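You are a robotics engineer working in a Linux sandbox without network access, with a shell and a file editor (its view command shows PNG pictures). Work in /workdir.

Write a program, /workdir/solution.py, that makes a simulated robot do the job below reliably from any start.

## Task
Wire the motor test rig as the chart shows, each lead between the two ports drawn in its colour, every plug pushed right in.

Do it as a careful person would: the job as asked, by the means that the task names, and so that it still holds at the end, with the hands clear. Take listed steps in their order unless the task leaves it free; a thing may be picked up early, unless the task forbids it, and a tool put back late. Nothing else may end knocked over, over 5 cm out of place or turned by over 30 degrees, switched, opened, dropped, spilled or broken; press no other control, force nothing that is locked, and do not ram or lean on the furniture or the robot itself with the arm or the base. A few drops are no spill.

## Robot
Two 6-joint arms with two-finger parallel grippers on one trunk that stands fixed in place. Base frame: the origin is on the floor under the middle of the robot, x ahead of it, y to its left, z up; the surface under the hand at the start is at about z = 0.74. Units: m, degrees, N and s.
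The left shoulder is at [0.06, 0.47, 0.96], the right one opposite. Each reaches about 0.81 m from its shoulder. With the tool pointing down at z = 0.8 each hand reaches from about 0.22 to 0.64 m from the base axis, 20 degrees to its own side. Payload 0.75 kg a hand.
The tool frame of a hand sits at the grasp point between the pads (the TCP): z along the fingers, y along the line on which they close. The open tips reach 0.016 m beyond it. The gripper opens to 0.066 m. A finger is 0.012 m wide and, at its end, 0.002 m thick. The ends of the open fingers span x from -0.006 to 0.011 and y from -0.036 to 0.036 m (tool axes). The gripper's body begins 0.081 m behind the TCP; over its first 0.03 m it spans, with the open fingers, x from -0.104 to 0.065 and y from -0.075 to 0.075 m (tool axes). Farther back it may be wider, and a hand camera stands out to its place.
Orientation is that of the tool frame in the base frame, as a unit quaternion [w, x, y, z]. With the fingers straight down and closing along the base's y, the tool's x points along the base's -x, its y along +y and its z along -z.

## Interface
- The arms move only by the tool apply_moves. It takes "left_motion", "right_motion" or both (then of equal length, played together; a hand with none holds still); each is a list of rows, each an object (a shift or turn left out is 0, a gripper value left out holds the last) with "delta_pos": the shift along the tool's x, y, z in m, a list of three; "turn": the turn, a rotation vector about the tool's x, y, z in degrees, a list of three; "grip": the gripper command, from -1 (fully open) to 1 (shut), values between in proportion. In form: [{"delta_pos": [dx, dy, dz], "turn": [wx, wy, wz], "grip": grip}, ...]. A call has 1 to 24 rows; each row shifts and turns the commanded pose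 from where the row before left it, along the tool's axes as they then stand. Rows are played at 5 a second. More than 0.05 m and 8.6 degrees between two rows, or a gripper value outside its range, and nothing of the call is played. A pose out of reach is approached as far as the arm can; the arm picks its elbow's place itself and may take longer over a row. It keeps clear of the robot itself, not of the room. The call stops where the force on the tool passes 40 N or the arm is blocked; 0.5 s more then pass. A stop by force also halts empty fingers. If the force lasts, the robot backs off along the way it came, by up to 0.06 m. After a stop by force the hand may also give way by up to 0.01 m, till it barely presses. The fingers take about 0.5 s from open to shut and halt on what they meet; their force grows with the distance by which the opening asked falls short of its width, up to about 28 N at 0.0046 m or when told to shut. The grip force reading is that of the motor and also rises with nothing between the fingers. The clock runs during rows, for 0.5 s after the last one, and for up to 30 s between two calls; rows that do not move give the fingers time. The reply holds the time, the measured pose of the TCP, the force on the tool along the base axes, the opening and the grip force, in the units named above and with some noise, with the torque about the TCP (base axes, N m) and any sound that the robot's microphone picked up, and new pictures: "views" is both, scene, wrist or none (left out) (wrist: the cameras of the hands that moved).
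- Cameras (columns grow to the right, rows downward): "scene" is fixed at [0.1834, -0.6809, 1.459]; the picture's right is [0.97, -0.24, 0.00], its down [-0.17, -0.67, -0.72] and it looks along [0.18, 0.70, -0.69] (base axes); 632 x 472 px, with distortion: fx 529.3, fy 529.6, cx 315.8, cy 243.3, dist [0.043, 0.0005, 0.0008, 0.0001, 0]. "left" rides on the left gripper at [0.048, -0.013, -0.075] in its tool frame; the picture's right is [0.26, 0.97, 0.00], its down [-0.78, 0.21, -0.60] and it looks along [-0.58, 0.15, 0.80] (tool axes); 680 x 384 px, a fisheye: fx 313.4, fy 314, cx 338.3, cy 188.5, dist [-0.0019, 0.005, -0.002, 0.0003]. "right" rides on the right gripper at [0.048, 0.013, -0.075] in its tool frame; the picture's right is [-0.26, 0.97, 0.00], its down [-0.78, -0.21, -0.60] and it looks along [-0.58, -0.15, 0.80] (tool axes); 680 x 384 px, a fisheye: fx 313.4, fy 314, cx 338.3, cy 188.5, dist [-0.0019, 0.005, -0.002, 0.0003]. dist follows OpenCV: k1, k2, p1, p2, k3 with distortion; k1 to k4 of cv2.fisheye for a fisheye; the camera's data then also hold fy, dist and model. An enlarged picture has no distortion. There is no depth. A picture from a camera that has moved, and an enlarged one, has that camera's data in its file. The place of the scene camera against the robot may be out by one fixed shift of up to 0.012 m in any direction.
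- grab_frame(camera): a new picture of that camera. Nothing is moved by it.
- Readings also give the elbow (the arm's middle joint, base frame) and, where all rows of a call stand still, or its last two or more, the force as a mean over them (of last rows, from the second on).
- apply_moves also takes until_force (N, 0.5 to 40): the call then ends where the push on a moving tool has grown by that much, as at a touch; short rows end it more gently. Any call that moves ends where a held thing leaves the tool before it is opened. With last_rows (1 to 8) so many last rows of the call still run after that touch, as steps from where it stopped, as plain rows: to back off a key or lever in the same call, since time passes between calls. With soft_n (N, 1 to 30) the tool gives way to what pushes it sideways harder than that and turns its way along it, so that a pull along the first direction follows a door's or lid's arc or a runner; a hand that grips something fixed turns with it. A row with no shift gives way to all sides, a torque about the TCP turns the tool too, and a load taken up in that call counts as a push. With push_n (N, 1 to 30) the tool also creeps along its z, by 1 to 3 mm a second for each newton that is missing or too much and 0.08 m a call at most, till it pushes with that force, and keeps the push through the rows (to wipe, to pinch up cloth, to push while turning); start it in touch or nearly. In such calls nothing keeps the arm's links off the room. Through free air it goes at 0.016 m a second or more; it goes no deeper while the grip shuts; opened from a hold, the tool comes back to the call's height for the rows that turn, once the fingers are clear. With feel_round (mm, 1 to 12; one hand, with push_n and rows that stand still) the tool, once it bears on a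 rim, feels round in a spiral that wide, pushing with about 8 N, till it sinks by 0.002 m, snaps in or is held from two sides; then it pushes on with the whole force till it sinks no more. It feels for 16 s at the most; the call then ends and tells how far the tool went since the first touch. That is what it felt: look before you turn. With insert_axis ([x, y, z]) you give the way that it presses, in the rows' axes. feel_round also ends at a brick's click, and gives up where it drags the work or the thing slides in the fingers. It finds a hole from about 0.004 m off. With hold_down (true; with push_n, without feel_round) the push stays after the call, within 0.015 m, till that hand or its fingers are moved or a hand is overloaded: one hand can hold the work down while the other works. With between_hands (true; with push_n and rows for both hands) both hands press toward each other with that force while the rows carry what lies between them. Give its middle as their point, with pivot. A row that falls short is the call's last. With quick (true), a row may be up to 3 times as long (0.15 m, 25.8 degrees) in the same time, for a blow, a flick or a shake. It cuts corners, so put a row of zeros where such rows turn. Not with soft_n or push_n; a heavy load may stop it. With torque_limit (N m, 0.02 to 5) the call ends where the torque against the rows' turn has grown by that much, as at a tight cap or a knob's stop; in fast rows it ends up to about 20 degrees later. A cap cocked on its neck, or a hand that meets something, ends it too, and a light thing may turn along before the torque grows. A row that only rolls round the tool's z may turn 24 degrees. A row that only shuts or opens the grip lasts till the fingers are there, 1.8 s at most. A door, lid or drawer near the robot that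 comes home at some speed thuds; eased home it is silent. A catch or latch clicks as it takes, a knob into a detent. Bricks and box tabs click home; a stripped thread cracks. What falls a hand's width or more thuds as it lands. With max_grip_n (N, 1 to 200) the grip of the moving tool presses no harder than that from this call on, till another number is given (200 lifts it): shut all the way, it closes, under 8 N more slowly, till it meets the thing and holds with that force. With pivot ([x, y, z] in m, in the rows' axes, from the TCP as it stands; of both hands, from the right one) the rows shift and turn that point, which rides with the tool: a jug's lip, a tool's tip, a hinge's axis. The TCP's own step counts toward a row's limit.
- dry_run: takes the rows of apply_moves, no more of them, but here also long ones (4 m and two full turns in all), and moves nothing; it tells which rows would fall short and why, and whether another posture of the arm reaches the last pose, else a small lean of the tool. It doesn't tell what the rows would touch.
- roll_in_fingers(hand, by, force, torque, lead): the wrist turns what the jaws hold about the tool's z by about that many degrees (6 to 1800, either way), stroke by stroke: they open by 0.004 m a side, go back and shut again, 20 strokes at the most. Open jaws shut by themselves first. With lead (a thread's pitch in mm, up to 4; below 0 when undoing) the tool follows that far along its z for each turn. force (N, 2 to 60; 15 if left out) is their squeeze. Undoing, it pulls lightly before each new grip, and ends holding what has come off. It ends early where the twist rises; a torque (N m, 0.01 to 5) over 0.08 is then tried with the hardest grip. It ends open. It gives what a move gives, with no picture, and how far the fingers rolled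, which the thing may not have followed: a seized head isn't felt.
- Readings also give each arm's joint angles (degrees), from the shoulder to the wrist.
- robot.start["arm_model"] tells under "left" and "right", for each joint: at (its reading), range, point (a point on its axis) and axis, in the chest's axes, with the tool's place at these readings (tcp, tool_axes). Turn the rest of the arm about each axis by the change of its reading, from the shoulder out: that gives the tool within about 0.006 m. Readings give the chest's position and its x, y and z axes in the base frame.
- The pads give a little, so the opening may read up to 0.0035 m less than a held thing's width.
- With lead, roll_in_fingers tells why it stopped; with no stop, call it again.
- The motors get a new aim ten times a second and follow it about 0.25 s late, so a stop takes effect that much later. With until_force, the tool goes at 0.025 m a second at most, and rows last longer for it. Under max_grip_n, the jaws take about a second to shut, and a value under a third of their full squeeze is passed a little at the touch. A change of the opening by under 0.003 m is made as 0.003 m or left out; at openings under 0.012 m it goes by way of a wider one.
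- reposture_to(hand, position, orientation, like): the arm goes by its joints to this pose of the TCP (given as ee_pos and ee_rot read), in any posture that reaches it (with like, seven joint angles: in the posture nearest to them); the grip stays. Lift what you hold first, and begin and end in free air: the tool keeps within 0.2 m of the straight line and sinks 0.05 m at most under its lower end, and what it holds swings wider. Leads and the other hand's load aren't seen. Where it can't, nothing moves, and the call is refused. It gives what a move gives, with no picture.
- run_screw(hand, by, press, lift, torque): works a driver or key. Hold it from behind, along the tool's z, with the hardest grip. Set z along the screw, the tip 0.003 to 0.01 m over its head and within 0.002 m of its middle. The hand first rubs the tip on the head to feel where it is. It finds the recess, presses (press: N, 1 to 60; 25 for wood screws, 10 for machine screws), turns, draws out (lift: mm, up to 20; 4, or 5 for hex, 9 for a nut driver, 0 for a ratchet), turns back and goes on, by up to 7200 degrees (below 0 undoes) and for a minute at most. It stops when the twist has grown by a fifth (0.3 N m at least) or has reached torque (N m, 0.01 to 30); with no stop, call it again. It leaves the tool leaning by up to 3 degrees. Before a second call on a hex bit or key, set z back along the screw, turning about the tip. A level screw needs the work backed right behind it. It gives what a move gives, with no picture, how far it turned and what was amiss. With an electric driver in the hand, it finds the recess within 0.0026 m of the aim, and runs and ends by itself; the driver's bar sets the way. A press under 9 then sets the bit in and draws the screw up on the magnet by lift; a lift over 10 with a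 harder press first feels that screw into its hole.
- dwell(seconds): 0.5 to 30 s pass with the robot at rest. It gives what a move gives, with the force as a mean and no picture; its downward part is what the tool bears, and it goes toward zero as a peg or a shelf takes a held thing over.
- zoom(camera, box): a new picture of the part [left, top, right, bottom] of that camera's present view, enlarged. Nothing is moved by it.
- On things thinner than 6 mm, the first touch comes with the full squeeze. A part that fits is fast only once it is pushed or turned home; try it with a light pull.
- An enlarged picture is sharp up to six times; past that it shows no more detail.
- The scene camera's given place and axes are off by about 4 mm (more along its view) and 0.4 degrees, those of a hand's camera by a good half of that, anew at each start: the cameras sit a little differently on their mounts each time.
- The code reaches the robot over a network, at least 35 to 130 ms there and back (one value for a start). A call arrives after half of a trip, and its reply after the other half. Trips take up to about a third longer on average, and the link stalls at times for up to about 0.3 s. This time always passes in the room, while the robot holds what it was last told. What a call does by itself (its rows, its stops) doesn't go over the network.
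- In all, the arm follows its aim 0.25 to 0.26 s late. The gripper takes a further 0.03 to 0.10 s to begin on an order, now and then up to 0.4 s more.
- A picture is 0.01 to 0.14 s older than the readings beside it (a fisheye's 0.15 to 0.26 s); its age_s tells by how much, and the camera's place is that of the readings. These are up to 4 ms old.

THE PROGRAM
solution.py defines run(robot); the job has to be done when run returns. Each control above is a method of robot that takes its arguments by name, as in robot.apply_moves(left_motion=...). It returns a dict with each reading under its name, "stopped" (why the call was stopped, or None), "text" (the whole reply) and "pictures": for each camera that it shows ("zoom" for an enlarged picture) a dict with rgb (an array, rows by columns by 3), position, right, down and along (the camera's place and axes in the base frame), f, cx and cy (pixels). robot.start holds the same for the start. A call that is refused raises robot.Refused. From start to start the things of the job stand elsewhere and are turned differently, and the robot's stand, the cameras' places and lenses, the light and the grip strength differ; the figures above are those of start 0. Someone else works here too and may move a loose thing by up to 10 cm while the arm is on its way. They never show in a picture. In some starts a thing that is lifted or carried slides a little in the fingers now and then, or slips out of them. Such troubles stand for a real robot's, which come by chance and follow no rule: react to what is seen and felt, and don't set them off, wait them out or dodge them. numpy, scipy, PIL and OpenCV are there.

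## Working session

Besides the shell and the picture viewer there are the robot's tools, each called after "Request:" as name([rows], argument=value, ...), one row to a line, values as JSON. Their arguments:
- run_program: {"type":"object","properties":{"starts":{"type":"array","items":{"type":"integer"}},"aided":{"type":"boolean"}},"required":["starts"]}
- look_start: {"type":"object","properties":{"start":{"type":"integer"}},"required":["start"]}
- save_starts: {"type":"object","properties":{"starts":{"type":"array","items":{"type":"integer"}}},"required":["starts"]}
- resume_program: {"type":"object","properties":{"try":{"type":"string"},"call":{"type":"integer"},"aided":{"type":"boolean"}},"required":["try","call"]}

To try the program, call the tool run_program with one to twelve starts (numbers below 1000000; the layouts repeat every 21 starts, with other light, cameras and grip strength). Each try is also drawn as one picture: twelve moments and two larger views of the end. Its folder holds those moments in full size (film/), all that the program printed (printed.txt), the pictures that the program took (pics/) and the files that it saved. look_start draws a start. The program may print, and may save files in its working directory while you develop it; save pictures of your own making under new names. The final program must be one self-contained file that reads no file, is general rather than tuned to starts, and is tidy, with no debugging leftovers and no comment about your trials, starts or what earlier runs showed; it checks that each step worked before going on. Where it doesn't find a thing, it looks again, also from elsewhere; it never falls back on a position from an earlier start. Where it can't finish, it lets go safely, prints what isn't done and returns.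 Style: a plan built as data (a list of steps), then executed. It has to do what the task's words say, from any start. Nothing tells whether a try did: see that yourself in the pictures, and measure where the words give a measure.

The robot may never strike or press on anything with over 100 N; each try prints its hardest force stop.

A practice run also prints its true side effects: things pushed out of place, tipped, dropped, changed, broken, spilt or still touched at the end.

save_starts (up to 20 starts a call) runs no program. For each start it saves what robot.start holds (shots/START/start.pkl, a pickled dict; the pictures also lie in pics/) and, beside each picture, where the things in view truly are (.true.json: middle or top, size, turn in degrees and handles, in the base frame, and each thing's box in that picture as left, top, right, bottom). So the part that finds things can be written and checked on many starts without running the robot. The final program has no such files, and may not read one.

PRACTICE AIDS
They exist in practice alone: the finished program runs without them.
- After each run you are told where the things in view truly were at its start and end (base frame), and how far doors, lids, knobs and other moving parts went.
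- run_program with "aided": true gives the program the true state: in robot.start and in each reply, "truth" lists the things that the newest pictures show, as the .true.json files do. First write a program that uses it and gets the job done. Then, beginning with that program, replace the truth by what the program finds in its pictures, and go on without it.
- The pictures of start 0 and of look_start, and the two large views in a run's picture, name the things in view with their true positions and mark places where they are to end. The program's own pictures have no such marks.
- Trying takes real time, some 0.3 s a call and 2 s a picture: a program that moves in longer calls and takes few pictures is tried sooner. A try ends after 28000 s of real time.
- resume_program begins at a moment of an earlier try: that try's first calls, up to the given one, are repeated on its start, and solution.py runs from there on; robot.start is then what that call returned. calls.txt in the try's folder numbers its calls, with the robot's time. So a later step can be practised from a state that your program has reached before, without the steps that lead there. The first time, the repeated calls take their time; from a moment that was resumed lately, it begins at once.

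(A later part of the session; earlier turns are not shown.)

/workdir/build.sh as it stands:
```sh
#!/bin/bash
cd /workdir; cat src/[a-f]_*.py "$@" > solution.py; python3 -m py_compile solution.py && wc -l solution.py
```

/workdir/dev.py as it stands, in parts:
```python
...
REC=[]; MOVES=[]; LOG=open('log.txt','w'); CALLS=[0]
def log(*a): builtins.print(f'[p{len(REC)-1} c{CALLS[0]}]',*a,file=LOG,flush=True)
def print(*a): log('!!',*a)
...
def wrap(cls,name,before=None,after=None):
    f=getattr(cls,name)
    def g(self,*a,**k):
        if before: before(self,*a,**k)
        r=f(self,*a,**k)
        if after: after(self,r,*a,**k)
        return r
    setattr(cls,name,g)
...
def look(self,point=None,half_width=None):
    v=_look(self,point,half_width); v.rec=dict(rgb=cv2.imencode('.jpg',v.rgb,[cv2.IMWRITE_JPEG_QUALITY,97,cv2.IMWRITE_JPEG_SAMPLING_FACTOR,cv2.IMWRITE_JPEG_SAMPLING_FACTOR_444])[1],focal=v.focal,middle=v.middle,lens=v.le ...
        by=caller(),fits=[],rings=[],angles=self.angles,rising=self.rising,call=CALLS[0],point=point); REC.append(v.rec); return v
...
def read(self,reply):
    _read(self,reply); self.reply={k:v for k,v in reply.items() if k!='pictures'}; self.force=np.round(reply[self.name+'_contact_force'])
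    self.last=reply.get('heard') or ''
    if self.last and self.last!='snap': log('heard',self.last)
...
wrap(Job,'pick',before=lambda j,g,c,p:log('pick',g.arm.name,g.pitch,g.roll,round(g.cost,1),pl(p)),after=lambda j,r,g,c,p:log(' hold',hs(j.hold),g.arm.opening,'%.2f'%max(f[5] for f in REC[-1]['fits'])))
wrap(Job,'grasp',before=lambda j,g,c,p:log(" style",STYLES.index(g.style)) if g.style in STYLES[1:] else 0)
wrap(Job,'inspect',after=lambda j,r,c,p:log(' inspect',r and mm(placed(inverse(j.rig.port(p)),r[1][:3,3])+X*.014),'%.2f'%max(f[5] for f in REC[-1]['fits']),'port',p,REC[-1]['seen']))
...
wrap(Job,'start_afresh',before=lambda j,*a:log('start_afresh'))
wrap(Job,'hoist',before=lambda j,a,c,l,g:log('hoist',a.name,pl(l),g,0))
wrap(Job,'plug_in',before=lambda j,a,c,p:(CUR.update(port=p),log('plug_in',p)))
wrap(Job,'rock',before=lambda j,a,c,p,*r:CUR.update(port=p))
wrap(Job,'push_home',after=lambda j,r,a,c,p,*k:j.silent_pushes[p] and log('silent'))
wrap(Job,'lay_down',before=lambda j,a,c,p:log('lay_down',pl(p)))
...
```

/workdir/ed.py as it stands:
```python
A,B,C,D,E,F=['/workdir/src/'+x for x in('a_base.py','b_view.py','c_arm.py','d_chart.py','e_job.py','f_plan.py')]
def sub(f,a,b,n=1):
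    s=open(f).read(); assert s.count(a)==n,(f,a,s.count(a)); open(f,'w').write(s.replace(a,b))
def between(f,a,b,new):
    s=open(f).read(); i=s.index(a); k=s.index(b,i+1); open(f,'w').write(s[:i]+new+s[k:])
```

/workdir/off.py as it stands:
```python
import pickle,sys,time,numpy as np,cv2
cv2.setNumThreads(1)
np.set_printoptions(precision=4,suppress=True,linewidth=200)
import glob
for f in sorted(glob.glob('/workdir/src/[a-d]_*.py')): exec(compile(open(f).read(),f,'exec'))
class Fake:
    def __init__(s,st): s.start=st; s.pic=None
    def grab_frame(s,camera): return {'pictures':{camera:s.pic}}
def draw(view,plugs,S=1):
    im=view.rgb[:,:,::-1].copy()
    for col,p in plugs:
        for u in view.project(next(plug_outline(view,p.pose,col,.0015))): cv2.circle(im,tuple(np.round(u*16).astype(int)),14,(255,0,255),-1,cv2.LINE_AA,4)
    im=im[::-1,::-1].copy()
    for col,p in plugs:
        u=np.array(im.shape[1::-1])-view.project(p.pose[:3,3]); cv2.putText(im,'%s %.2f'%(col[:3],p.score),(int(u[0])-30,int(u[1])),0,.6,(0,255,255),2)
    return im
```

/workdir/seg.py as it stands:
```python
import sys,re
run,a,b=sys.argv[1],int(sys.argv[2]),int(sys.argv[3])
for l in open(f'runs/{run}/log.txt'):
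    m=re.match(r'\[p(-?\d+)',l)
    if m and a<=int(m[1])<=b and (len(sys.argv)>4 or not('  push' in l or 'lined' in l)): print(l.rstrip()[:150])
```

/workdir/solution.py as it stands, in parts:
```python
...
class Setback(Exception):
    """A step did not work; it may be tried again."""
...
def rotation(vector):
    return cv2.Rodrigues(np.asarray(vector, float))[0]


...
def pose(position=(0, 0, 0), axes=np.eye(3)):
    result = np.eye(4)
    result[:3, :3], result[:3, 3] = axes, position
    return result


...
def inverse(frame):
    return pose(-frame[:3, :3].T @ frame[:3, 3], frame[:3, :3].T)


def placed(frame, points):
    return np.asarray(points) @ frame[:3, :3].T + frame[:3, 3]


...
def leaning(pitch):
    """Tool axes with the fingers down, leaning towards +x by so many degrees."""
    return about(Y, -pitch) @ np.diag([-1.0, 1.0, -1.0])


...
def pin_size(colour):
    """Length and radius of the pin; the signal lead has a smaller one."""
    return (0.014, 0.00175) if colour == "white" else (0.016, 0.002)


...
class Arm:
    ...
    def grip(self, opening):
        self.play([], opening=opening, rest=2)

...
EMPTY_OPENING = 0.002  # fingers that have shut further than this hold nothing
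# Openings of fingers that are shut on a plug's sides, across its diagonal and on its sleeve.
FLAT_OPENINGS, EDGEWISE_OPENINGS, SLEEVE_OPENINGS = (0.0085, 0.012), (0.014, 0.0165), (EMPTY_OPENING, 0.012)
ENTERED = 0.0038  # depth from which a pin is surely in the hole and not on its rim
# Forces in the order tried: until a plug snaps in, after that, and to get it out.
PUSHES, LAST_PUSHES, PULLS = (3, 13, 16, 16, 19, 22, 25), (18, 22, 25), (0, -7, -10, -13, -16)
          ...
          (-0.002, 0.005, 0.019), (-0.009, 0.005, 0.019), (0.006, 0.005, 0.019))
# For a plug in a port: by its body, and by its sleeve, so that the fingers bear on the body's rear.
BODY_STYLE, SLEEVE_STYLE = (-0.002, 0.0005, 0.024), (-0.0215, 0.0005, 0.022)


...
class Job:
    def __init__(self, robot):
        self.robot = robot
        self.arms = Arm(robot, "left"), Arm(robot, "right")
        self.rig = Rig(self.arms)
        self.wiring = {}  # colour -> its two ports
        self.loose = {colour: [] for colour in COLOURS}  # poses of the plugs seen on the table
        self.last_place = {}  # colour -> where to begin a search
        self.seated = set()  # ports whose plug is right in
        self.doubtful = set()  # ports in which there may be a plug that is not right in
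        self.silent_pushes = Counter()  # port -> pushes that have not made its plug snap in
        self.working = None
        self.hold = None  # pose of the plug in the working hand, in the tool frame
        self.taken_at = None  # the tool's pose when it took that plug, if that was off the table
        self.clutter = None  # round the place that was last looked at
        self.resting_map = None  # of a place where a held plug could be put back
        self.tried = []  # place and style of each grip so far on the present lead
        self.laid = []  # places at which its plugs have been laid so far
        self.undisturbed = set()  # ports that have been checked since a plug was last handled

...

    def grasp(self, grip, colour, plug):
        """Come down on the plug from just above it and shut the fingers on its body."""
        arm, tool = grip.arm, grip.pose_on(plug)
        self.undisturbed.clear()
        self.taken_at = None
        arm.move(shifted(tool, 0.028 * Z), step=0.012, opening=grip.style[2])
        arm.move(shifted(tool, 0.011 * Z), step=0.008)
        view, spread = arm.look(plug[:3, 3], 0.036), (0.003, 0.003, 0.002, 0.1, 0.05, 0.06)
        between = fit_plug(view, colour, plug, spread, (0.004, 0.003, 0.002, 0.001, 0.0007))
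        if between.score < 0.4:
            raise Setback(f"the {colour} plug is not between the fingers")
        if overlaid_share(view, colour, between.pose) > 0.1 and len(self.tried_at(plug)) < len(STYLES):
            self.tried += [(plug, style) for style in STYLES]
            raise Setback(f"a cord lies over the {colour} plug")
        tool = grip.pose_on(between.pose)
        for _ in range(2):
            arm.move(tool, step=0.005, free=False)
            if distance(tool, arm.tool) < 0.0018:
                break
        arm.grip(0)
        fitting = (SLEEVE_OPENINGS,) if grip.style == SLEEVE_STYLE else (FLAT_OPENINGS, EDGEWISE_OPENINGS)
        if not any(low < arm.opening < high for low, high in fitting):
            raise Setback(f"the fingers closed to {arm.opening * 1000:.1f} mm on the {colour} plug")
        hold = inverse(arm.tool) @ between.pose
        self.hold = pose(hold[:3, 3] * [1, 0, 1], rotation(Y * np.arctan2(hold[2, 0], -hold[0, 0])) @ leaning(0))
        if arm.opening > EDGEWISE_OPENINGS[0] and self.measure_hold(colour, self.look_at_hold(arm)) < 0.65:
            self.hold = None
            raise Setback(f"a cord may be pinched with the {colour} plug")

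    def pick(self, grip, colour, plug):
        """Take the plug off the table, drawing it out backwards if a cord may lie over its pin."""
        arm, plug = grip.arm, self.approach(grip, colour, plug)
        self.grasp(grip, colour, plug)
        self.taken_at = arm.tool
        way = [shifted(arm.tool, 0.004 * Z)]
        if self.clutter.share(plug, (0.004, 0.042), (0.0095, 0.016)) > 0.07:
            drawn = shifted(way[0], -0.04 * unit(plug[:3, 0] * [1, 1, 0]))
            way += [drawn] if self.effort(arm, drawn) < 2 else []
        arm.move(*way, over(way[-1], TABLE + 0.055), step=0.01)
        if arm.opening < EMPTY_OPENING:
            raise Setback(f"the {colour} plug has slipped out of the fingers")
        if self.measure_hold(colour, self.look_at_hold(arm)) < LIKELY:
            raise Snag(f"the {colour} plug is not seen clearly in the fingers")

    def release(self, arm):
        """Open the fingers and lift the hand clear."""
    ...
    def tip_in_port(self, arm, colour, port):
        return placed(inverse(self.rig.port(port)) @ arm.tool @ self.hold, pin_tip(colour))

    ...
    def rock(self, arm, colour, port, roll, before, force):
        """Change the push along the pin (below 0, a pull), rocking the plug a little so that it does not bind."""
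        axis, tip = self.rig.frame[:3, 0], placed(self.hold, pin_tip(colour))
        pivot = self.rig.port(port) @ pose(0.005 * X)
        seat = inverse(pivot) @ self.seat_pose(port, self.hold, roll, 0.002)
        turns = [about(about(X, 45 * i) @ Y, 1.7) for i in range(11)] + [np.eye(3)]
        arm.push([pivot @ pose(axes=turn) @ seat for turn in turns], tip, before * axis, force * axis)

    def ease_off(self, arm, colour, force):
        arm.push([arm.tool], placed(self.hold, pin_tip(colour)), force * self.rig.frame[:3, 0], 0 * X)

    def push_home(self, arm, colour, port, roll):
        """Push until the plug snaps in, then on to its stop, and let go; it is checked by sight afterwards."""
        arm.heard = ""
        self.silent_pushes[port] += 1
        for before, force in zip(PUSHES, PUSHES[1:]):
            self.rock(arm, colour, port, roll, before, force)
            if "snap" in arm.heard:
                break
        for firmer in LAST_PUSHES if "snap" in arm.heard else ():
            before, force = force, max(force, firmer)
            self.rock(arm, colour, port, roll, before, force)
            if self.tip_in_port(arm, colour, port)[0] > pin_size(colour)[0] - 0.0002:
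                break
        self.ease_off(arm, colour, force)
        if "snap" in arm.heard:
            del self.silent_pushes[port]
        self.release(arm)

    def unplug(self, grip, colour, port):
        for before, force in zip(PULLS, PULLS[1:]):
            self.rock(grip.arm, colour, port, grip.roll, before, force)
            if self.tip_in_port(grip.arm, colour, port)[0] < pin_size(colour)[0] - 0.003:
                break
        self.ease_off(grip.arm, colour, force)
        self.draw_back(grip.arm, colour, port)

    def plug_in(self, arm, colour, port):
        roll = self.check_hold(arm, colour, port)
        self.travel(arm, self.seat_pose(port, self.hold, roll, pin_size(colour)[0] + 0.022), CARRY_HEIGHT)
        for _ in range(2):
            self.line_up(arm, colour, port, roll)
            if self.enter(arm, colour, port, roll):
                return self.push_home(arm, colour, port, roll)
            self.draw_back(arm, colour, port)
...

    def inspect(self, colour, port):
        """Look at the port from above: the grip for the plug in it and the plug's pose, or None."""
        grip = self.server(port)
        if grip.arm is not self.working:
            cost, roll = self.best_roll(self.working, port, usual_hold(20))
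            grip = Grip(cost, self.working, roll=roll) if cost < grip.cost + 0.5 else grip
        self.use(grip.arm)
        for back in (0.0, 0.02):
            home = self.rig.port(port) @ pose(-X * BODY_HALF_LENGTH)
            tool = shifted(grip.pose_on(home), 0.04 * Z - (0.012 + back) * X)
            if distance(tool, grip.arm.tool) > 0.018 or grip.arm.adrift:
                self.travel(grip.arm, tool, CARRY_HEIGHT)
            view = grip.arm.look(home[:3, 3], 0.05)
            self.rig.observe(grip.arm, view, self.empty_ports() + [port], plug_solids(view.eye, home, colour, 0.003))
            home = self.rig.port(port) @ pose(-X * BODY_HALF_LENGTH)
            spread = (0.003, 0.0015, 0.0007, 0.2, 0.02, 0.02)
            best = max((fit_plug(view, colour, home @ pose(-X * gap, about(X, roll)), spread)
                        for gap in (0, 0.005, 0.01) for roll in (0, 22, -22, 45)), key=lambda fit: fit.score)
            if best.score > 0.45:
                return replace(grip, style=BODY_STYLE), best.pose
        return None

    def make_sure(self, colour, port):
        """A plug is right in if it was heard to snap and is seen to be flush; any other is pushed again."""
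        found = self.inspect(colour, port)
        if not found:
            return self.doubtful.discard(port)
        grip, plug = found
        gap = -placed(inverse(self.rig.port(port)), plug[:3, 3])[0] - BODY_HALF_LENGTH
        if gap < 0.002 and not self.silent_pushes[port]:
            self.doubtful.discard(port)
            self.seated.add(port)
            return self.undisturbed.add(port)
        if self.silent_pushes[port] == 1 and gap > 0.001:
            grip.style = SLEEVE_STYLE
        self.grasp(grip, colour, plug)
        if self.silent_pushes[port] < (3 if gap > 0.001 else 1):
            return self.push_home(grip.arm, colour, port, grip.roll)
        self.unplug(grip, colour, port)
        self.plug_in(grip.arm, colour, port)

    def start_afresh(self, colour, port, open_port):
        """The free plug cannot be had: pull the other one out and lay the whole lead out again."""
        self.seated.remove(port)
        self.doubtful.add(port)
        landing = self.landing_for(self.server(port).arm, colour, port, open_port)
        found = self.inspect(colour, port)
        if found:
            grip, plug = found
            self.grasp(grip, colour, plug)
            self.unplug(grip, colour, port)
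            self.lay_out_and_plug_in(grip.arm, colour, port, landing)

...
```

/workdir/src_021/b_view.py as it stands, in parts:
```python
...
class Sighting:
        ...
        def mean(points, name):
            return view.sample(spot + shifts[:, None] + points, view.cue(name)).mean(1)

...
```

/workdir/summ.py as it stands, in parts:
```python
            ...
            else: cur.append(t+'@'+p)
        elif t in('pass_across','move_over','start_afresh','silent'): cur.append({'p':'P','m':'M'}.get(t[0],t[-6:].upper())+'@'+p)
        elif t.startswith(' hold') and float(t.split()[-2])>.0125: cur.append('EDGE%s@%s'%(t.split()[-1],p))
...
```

```bash
cd /workdir && cat > e5.py <<'EOF'
from ed import *
sub(E,'''# For a plug in a port: by its body, and by its sleeve, so that the fingers bear on the body's rear.
BODY_STYLE, SLEEVE_STYLE = (-0.002, 0.0005, 0.024), (-0.0215, 0.0005, 0.022)
''','''# For a plug in a port: by its body, and round its sleeve, so that the fingers bear on the body's rear.
BODY_STYLE, SLEEVE_STYLE = (-0.002, 0.0005, 0.024), (-0.023, 0.0, 0.022)
''')
sub(E,'''# Openings of fingers that are shut on a plug's sides, across its diagonal and on its sleeve.
FLAT_OPENINGS, EDGEWISE_OPENINGS, SLEEVE_OPENINGS = (0.0085, 0.012), (0.014, 0.0165), (EMPTY_OPENING, 0.012)
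''','''SLEEVE_OPENING = 0.006
FLAT_OPENINGS = (0.0085, 0.012)  # of fingers that are shut on a plug's sides
EDGEWISE_OPENINGS = (0.014, 0.0165)  # and across its diagonal
''')
sub(E,'''    def grasp(self, grip, colour, plug):
        """Come down on the plug from just above it and shut the fingers on its body."""
''','''    def straddle(self, grip, colour, plug):
        """Come down on the plug from just above it; returns the pose it will have in the fingers as they close."""
''')
between(E,'''        arm.grip(0)
        fitting''','''        if arm.opening > EDGEWISE_OPENINGS[0] and''','''        hold = inverse(arm.tool) @ between.pose
        return pose(hold[:3, 3] * [1, 0, 1], rotation(Y * np.arctan2(hold[2, 0], -hold[0, 0])) @ leaning(0))

    def grasp(self, grip, colour, plug):
        """Shut the fingers on the plug's body, and on nothing else."""
        arm, hold = grip.arm, self.straddle(grip, colour, plug)
        arm.grip(0)
        if not any(low < arm.opening < high for low, high in (FLAT_OPENINGS, EDGEWISE_OPENINGS)):
            raise Setback(f"the fingers closed to {arm.opening * 1000:.1f} mm on the {colour} plug")
        self.hold = hold
''')
sub(E,'''        self.silent_pushes = Counter()  # port -> pushes that have not made its plug snap in
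''','''        self.unsnapped = set()  # ports whose plug has been pushed and not heard to snap in
        self.remedies = Counter()  # port -> how often its plug has been found not to be right in
''')
between(E,'''        arm.heard = ""
        self.silent''','''    def unplug(''','''        arm.heard = ""
        try:
            for before, force in zip(PUSHES, PUSHES[1:]):
                self.rock(arm, colour, port, roll, before, force)
                if "snap" in arm.heard:
                    break
            for firmer in LAST_PUSHES if "snap" in arm.heard else ():
                before, force = force, max(force, firmer)
                self.rock(arm, colour, port, roll, before, force)
                if self.tip_in_port(arm, colour, port)[0] > pin_size(colour)[0] - 0.0002:
                    break
            self.ease_off(arm, colour, force)
        finally:
            self.unsnapped = self.unsnapped - {port} if "snap" in arm.heard else self.unsnapped | {port}
        self.release(arm)

    def push_again(self, grip, colour, port, plug):
        self.grasp(grip, colour, plug)
        self.push_home(grip.arm, colour, port, grip.roll)

    def push_from_behind(self, grip, colour, port, plug):
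        """Push on the rear of the plug's body, which needs no friction of the pads."""
        self.hold = self.straddle(replace(grip, style=SLEEVE_STYLE), colour, plug) @ pose(-0.002 * X)
        grip.arm.grip(SLEEVE_OPENING)
        self.push_home(grip.arm, colour, port, grip.roll)

    def plug_in_again(self, grip, colour, port, plug):
        self.unplug(grip, colour, port, plug)
        self.plug_in(grip.arm, colour, port)

''')
sub(E,'''    def unplug(self, grip, colour, port):
''','''    def unplug(self, grip, colour, port, plug):
        self.grasp(grip, colour, plug)
''')
sub(E,'''            self.grasp(grip, colour, plug)
            self.unplug(grip, colour, port)
''','''            self.unplug(grip, colour, port, plug)
''')
sub(E,'''        del self.silent_pushes[port]

    def inspect''','''
    def inspect''')
between(E,'''        if gap < 0.002 and not self.silent_pushes''','''    def start_afresh''','''        if gap < 0.002 and port not in self.unsnapped:
            self.doubtful.discard(port)
            self.seated.add(port)
            return self.undisturbed.add(port)
        remedy = (self.push_from_behind, self.push_again, self.plug_in_again)[self.remedies[port] % 3]
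        self.remedies[port] += 1
        remedy(grip, colour, port, plug)

''')
sub(E,"any other is pushed again.","any other is put right.")
EOF
python3 e5.py; sed -i "s/j.silent_pushes\[p\] and log('silent')/p in j.unsnapped and log('silent')/; s/^wrap(Job,'grasp'/wrap(Job,'straddle'/" dev.py; echo "" ; python3 - <<'EOF'
s=open('/workdir/dev.py').read()
s=s.replace("wrap(Job,'hoist'","wrap(Job,'push_from_behind',before=lambda j,*a:log('behind'))\nwrap(Job,'hoist'",1)
open('/workdir/dev.py','w').write(s)
s=open('/workdir/summ.py').read()
s=s.replace("'start_afresh','silent')","'start_afresh','silent','behind')")
open('/workdir/summ.py','w').write(s)
EOF
cat > dev_sleeve.py <<'EOF'

_ph=Job.push_home
def ph(self,arm,colour,port,roll):
    global PUSHES
    keep=PUSHES
    if not self.remedies[port]: PUSHES=(3,7)
    log('opening',arm.opening)
    if arm.opening<.0095 and len(REC)<70: arm.look(placed(arm.tool,self.hold[:3,3]),.04)
    try: return _ph(self,arm,colour,port,roll)
    finally: PUSHES=keep
Job.push_home=ph
_lo=lead_order
def lead_order(job): return _lo(job)
EOF
./build.sh dev.py dev_sleeve.py; grep -n "silent_pushes" solution.py
```

```text
1937 solution.py
```

Request:
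run_program(starts=[55,48])

```text
start 55: the program ran to its end; ended at 1034 s after 608 calls; force stops 0; side effects: none; picture: runs/023_start55/film.png
truly, at the start (base frame, m): red test lead middle [0.3, 0.47, 0.743]; red plug middle [0.423, 0.48, 0.746], turned -98.0 degrees; red plug middle [0.415, 0.426, 0.746], turned -98.0 degrees; black test lead middle [0.264, 0.18, 0.744]; black plug middle [0.385, 0.161, 0.746], turned -111.0 degrees; black plug middle [0.365, 0.11, 0.746], turned -113.0 degrees; white test lead middle [0.31, 0.003, 0.743]; white plug middle [0.427, -0.033, 0.746], turned -120.0 degrees; white plug middle [0.4, -0.08, 0.746], turned -120.0 degrees; yellow test lead middle [0.281, 0.252, 0.744]; yellow plug middle [0.4, 0.29, 0.746], turned -85.0 degrees; yellow plug middle [0.401, 0.236, 0.746], turned -85.0 degrees; blue test lead middle [0.283, -0.153, 0.743]; blue plug middle [0.406, -0.149, 0.746], turned -101.0 degrees; blue plug middle [0.396, -0.202, 0.746], turned -101.0 degrees; green test lead middle [0.311, 0.062, 0.745]
truly, at the end (base frame, m): red test lead middle [0.37, 0.259, 0.765]; red plug middle [0.477, 0.365, 0.785], turned -90.0 degrees; red plug middle [0.477, 0.155, 0.785], turned -90.0 degrees; black test lead middle [0.37, 0.223, 0.766]; black plug middle [0.477, 0.122, 0.785], turned 90.0 degrees; black plug middle [0.477, 0.325, 0.785], turned 90.0 degrees; white test lead middle [0.369, 0.137, 0.768]; white plug middle [0.476, 0.23, 0.785], turned -90.0 degrees; white plug middle [0.476, 0.089, 0.785], turned -90.0 degrees; yellow test lead middle [0.449, -0.027, 0.786]; yellow plug middle [0.477, 0.056, 0.785], turned -90.0 degrees; yellow plug middle [0.477, -0.092, 0.785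], turned 90.0 degrees; blue test lead middle [0.367, -0.068, 0.762]; blue plug middle [0.477, 0.023, 0.785], turned -90.0 degrees; blue plug middle [0.477, -0.158, 0.785], turned -90.0 degrees; green test lead middle [0.362, -0.071, 0.764]
seated [0, 1, 2, 3, 4, 5, 6, 7, 8, 9, 10, 11]

start 48: the program ran to its end; ended at 961 s after 593 calls; force stops 0; side effects: none; picture: runs/023_start48/film.png
truly, at the start (base frame, m): red test lead middle [0.37, 0.358, 0.743]; red plug middle [0.492, 0.344, 0.746], turned -109.0 degrees; red plug middle [0.474, 0.293, 0.746], turned -109.0 degrees; black test lead middle [0.326, 0.052, 0.743]; black plug middle [0.454, 0.05, 0.746], turned -101.0 degrees; black plug middle [0.431, 0.004, 0.746], turned -99.0 degrees; white test lead middle [0.355, -0.156, 0.743]; white plug middle [0.477, -0.16, 0.746], turned -105.0 degrees; white plug middle [0.463, -0.213, 0.746], turned -105.0 degrees; yellow test lead middle [0.3, 0.135, 0.743]; yellow plug middle [0.414, 0.18, 0.746], turned -81.0 degrees; yellow plug middle [0.422, 0.127, 0.746], turned -81.0 degrees; blue test lead middle [0.376, -0.362, 0.743]; blue plug middle [0.496, -0.336, 0.746], turned -91.0 degrees; blue plug middle [0.495, -0.39, 0.746], turned -91.0 degrees; green test lead middle [0.323, -0.055, 0.743]
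truly, at the end (base frame, m): red test lead middle [0.421, 0.16, 0.764]; red plug middle [0.527, 0.265, 0.785], turned -90.0 degrees; red plug middle [0.527, 0.055, 0.785], turned -90.0 degrees; black test lead middle [0.42, 0.123, 0.763]; black plug middle [0.527, 0.225, 0.785], turned -90.0 degrees; black plug middle [0.527, 0.022, 0.785], turned -90.0 degrees; white test lead middle [0.413, 0.057, 0.764]; white plug middle [0.526, 0.13, 0.785], turned -90.0 degrees; white plug middle [0.526, -0.011, 0.785], turned -90.0 degrees; yellow test lead middle [0.427, -0.113, 0.77]; yellow plug middle [0.527, -0.192, 0.785], turned -90.0 degrees; yellow plug middle [0.527, -0.044, 0.785], turned 89.0 degrees; blue test lead middle [0.416, -0.161, 0.767]; blue plug middle [0.527, -0.077, 0.785], turned -90.0 degrees; blue plug middle [0.527, -0.258, 0.785], turned -90.0 degrees; green test lead middle [0.412, -0.174, 0.765]
seated [0, 1, 2, 3, 4, 5, 6, 7, 8, 9, 10, 11]
```

```bash
cd /workdir && python3 summ.py 023 500; grep -h "opening" runs/023*/log.txt | awk '{print $4}' | sort | uniq -c; python3 seg.py 023_start55 27 33 v | cut -c1-150; python3 rec.py 023_start55 3 .55 28:33 n
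```

```text
023_start48 end 960.8 s, 172 pics, 592 calls seated 12
   yel: P@25 SILENT@37 iOUT-3.9@38 BEHIND@38 *13 SILENT@47 iOUT-4.1@48 BEHIND@48 *13 | bla: SILENT@59 iOUT-3.8@60 BEHIND@60 *13 SILENT@69 iOUT-4.2@70 BEHIND@70 *13 | red: SILENT@80 iOUT-4.8@81 BEHIND@81 *13 SILENT@89 iOUT-4.6@90 BEHIND@90 *13 | whi: SILENT@99 iOUT-4.2@100 BEHIND@100 *13 M@103 s1 SILENT@116 iOUT-4.3@117 BEHIND@117 *13 | gre: s2 SILENT@127 iOUT-4.@128 BEHIND@128 *13 s4 SILENT@138 iOUT-3.7@139 BEHIND@139 *13 | blu: SILENT@149 iOUT-4.7@150 BEHIND@150 *13 SILENT@158 iOUT-4.1@159 BEHIND@159 *13 | gre: !! All leads are wired as the chart shows.@172
023_start55 end 1033.7 s, 174 pics, 607 calls seated 12
   whi: SILENT@29 BEHIND@30 *13 s5 SILENT@40 iOUT-6.1@41 BEHIND@41 *13 | blu: SILENT@52 iOUT-4.3@53 BEHIND@53 *13 SILENT@63 iOUT-4.1@64 BEHIND@64 *16 | gre: SILENT@74 iOUT-4.1@75 BEHIND@75 *13 SILENT@84 iOUT-3.7@85 BEHIND@85 *13 | yel: SILENT@94 iOUT-4.7@95 BEHIND@95 *13 AFRESH@107 pop@110 *13 SILENT@121 iOUT-4.4@122 BEHIND@122 *13 | bla: SILENT@131 iOUT-4.4@132 BEHIND@132 *13 SILENT@140 iOUT-4.7@141 BEHIND@141 *13 | red: SILENT@151 iOUT-4.9@152 BEHIND@152 *13 SILENT@160 iOUT-5.7@161 BEHIND@161 *13 | gre: !! All leads are wired as the chart shows.@174
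      1 0.0051
      1 0.0053
      2 0.0054
      2 0.0056
      3 0.0058
      4 0.006
      2 0.0061
      2 0.0064
      6 0.0067
      1 0.007
     22 0.0109
      3 0.0111
[p29 c76]  lined tip [-3.7 -0.9  0. ] rot [ 0.3 -0.1  0.1] F [-6.  5.  2.]  [ 1.4  0.2 13.4] [-0.  23.7 -0.2] 0.84 [2]
[p29 c77]   push 3 tip [ 4.9  0.2 -0.8] rot [0.  0.3 0.1] F [-12.   4.   1.]
[p29 c77] opening 0.0109
[p29 c78]   push 7 tip [12.2  0.4 -0.6] rot [-0.1  0.2 -0.1] F [ 0. -6. -6.]
[p29 c79]   push 0 tip [12.1  0.5 -0.2] rot [-0.5  0.1 -0.1] F [ 3. -3. -4.]
[p29 c81] silent
[p30 c82]  inspect [-1.9  0.3 -0.2] 0.75 port 2 [2]
[p30 c82] behind
[p31 c88] opening 0.0061
[p32 c90]   push 13 tip [14.7 -1.3  4.3] rot [-0.6 -0.5  0.6] F [-7. -5. -1.] snap
[p32 c91]   push 18 tip [14.8 -1.9  7.5] rot [-0.5 -0.5  0.3] F [-12.  -5.  -3.]
[p32 c92]   push 0 tip [14.2 -1.2  7.7] rot [-0.8 -0.4  0.7] F [ 2. -2. -2.]
[p33 c95]  inspect [ 0.2  0.  -0.2] 0.74 port 2 [2]
```

View /workdir/v/a.png

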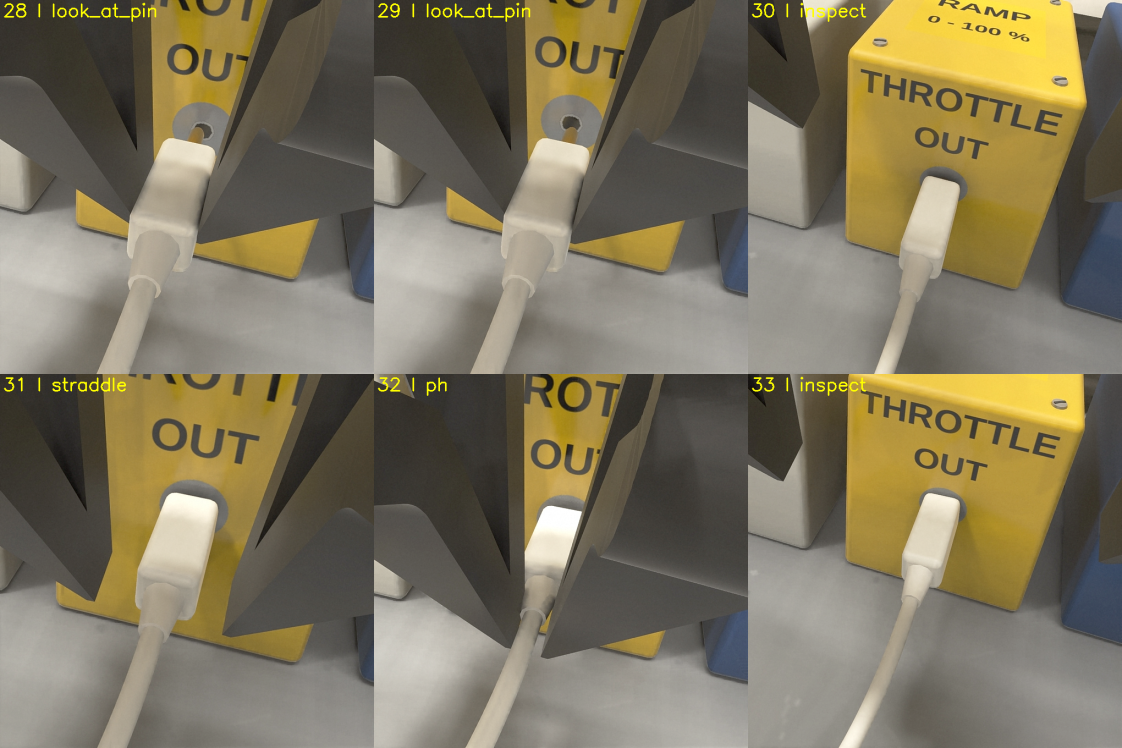

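```bash
cd /workdir && cat > t1.py <<'EOF'
import glob,re,numpy as np
num=lambda s:[float(x) for x in re.findall(r'-?\d+\.?\d*',s)]
for f in sorted(glob.glob('runs/023*/log.txt')):
    L=[l.split('] ',1)[-1].strip() for l in open(f)]
    for i,l in enumerate(L):
        if l=='behind':
            P=[num(x) for x in L[i+2:i+7] if x.startswith('push')]
            print(f[5:16],'port',L[i-1].split('port')[1].split()[0],' | '.join('%d: %.1f %.1f %.1f'%tuple(p[:4]) for p in P))
D={}
for f in sorted(glob.glob('runs/02[01]*/log.txt')):
    for l in open(f):
        if '  push' in l:
            p=num(l.split('push')[1]); D.setdefault(p[0],[]).append(p[1:10])
for k in sorted(D): print(k,len(D[k]),np.mean(D[k],0).round(1)[[0,1,2,6,7,8]],np.std(D[k],0).round(1)[[0,1,2,6,7,8]])
EOF
python3 t1.py
```

```text
023_start48 port 9 13: 28.6 -5.0 14.8 | 18: 34.3 -8.0 21.9 | 0: 37.9 -5.9 26.0
023_start48 port 6 13: 35.3 -14.5 15.0 | 18: 43.3 -19.3 21.1 | 0: 43.1 -20.3 20.9
023_start48 port 4 13: 17.4 1.7 4.5 | 18: 17.6 2.6 4.5 | 0: 16.8 3.6 4.6
023_start48 port 1 13: 18.3 -0.5 8.1 | 18: 31.9 6.7 22.5 | 0: 34.9 7.2 32.6
023_start48 port 3 13: 17.0 0.1 5.0 | 18: 42.2 19.2 20.1 | 0: 43.5 21.4 20.5
023_start48 port 0 13: 27.0 3.2 16.0 | 18: 30.9 4.7 22.5 | 0: 33.9 6.5 29.2
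023_start48 port 5 13: 14.3 -1.0 7.0 | 18: 41.5 -19.2 19.9 | 0: 41.4 -19.2 19.7
023_start48 port 2 13: 27.6 8.1 14.6 | 18: 34.1 12.2 20.8 | 0: 35.5 12.9 26.5
023_start48 port 10 13: 28.4 -4.8 15.9 | 18: 33.6 -6.2 22.1 | 0: 36.7 -4.9 25.0
023_start48 port 8 13: 32.0 -10.2 15.9 | 18: 39.9 -14.2 22.0 | 0: 42.4 -14.2 23.7
023_start48 port 7 13: 34.8 -12.2 15.0 | 18: 41.5 -17.3 21.1 | 0: 42.5 -17.1 22.1
023_start48 port 11 13: 16.6 0.3 4.5 | 18: 33.0 -4.1 22.3 | 0: 36.0 -2.3 25.2
023_start55 port 2 13: 14.7 -1.3 4.3 | 18: 14.8 -1.9 7.5 | 0: 14.2 -1.2 7.7
023_start55 port 5 13: 31.4 10.5 14.8 | 18: 38.6 13.1 21.6 | 0: 40.0 14.7 22.4
023_start55 port 11 13: 17.2 0.2 3.7 | 18: 18.0 -0.1 8.0 | 0: 16.8 1.6 7.9
023_start55 port 7 13: 13.5 -2.8 -0.7 | 16: 17.6 -2.3 2.3 | 18: 17.8 -4.2 4.5 | 0: 16.6 -4.1 4.2
023_start55 port 10 13: 31.3 -6.1 13.1 | 18: 36.7 -9.6 18.5 | 0: 37.8 -8.3 21.2
023_start55 port 8 13: 15.5 -1.1 4.2 | 18: 42.6 -18.5 17.3 | 0: 42.3 -18.2 17.1
023_start55 port 6 13: 33.1 12.0 12.0 | 18: 42.8 14.3 19.0 | 0: 44.9 15.6 19.5
023_start55 port 9 13: 17.8 -0.8 4.6 | 18: 36.2 -11.3 16.5 | 0: 37.9 -9.0 17.7
023_start55 port 1 13: 27.1 -1.1 15.8 | 18: 29.7 -0.7 22.3 | 0: 32.3 -0.3 30.6
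023_start55 port 4 13: 29.5 8.3 13.9 | 18: 36.5 12.1 19.8 | 0: 39.4 12.6 27.0
023_start55 port 3 13: 17.7 -1.8 5.7 | 18: 35.1 9.6 19.3 | 0: 38.5 9.1 28.1
023_start55 port 0 13: 15.0 -1.2 3.5 | 18: 29.9 -0.8 21.2 | 0: 34.3 -0.5 30.5
0.0 345 [16.3  0.3  1.2 -0.3 -4.3 -1.6] [2.2 0.8 1.6 5.8 3.4 4.2]
3.0 320 [  6.1   0.1  -0.8 -11.9   0.8   0.8] [0.9 0.4 0.5 3.2 7.4 1.5]
6.0 4 [ 3.9  0.7  0.8 -4.5  2.5  1.2] [1.3 0.7 1.4 3.5 2.7 2.6]
7.0 30 [12.9  1.2 -1.6  7.6 -2.9  1.5] [1.8 1.3 1.4 4.8 2.9 2.7]
9.0 3 [ 4.5  1.5  4.4 -6.3  0.7  1.3] [2.1 0.5 2.6 2.1 0.9 4.6]
10.0 18 [12.   0.1 -1.4  6.7 -4.2  4.6] [2.3 0.8 0.7 5.6 1.8 3.2]
13.0 352 [14.3  0.3 -0.1 -6.  -6.1 -5.4] [1.7 0.7 0.8 7.4 5.  3.3]
16.0 319 [15.5  0.3  0.6 -6.7 -4.5 -7.6] [1.6 0.8 1.1 6.9 5.6 3.2]
18.0 271 [16.8  0.3  1.3 -6.8 -6.1 -8. ] [1.1 0.7 0.9 6.3 7.4 2.4]
19.0 72 [16.6  0.3  1.6 -7.8 -4.2 -9.2] [1.5 0.9 1.2 6.2 6.6 2.7]
22.0 44 [ 17.5  -0.    2.4  -9.1  -3.  -10.5] [1.4 0.8 1.3 6.7 7.2 2.7]
25.0 21 [ 18.8  -0.3   2.7 -10.8  -5.2 -12.1] [2.  0.9 1.  7.1 8.4 2.8]
```

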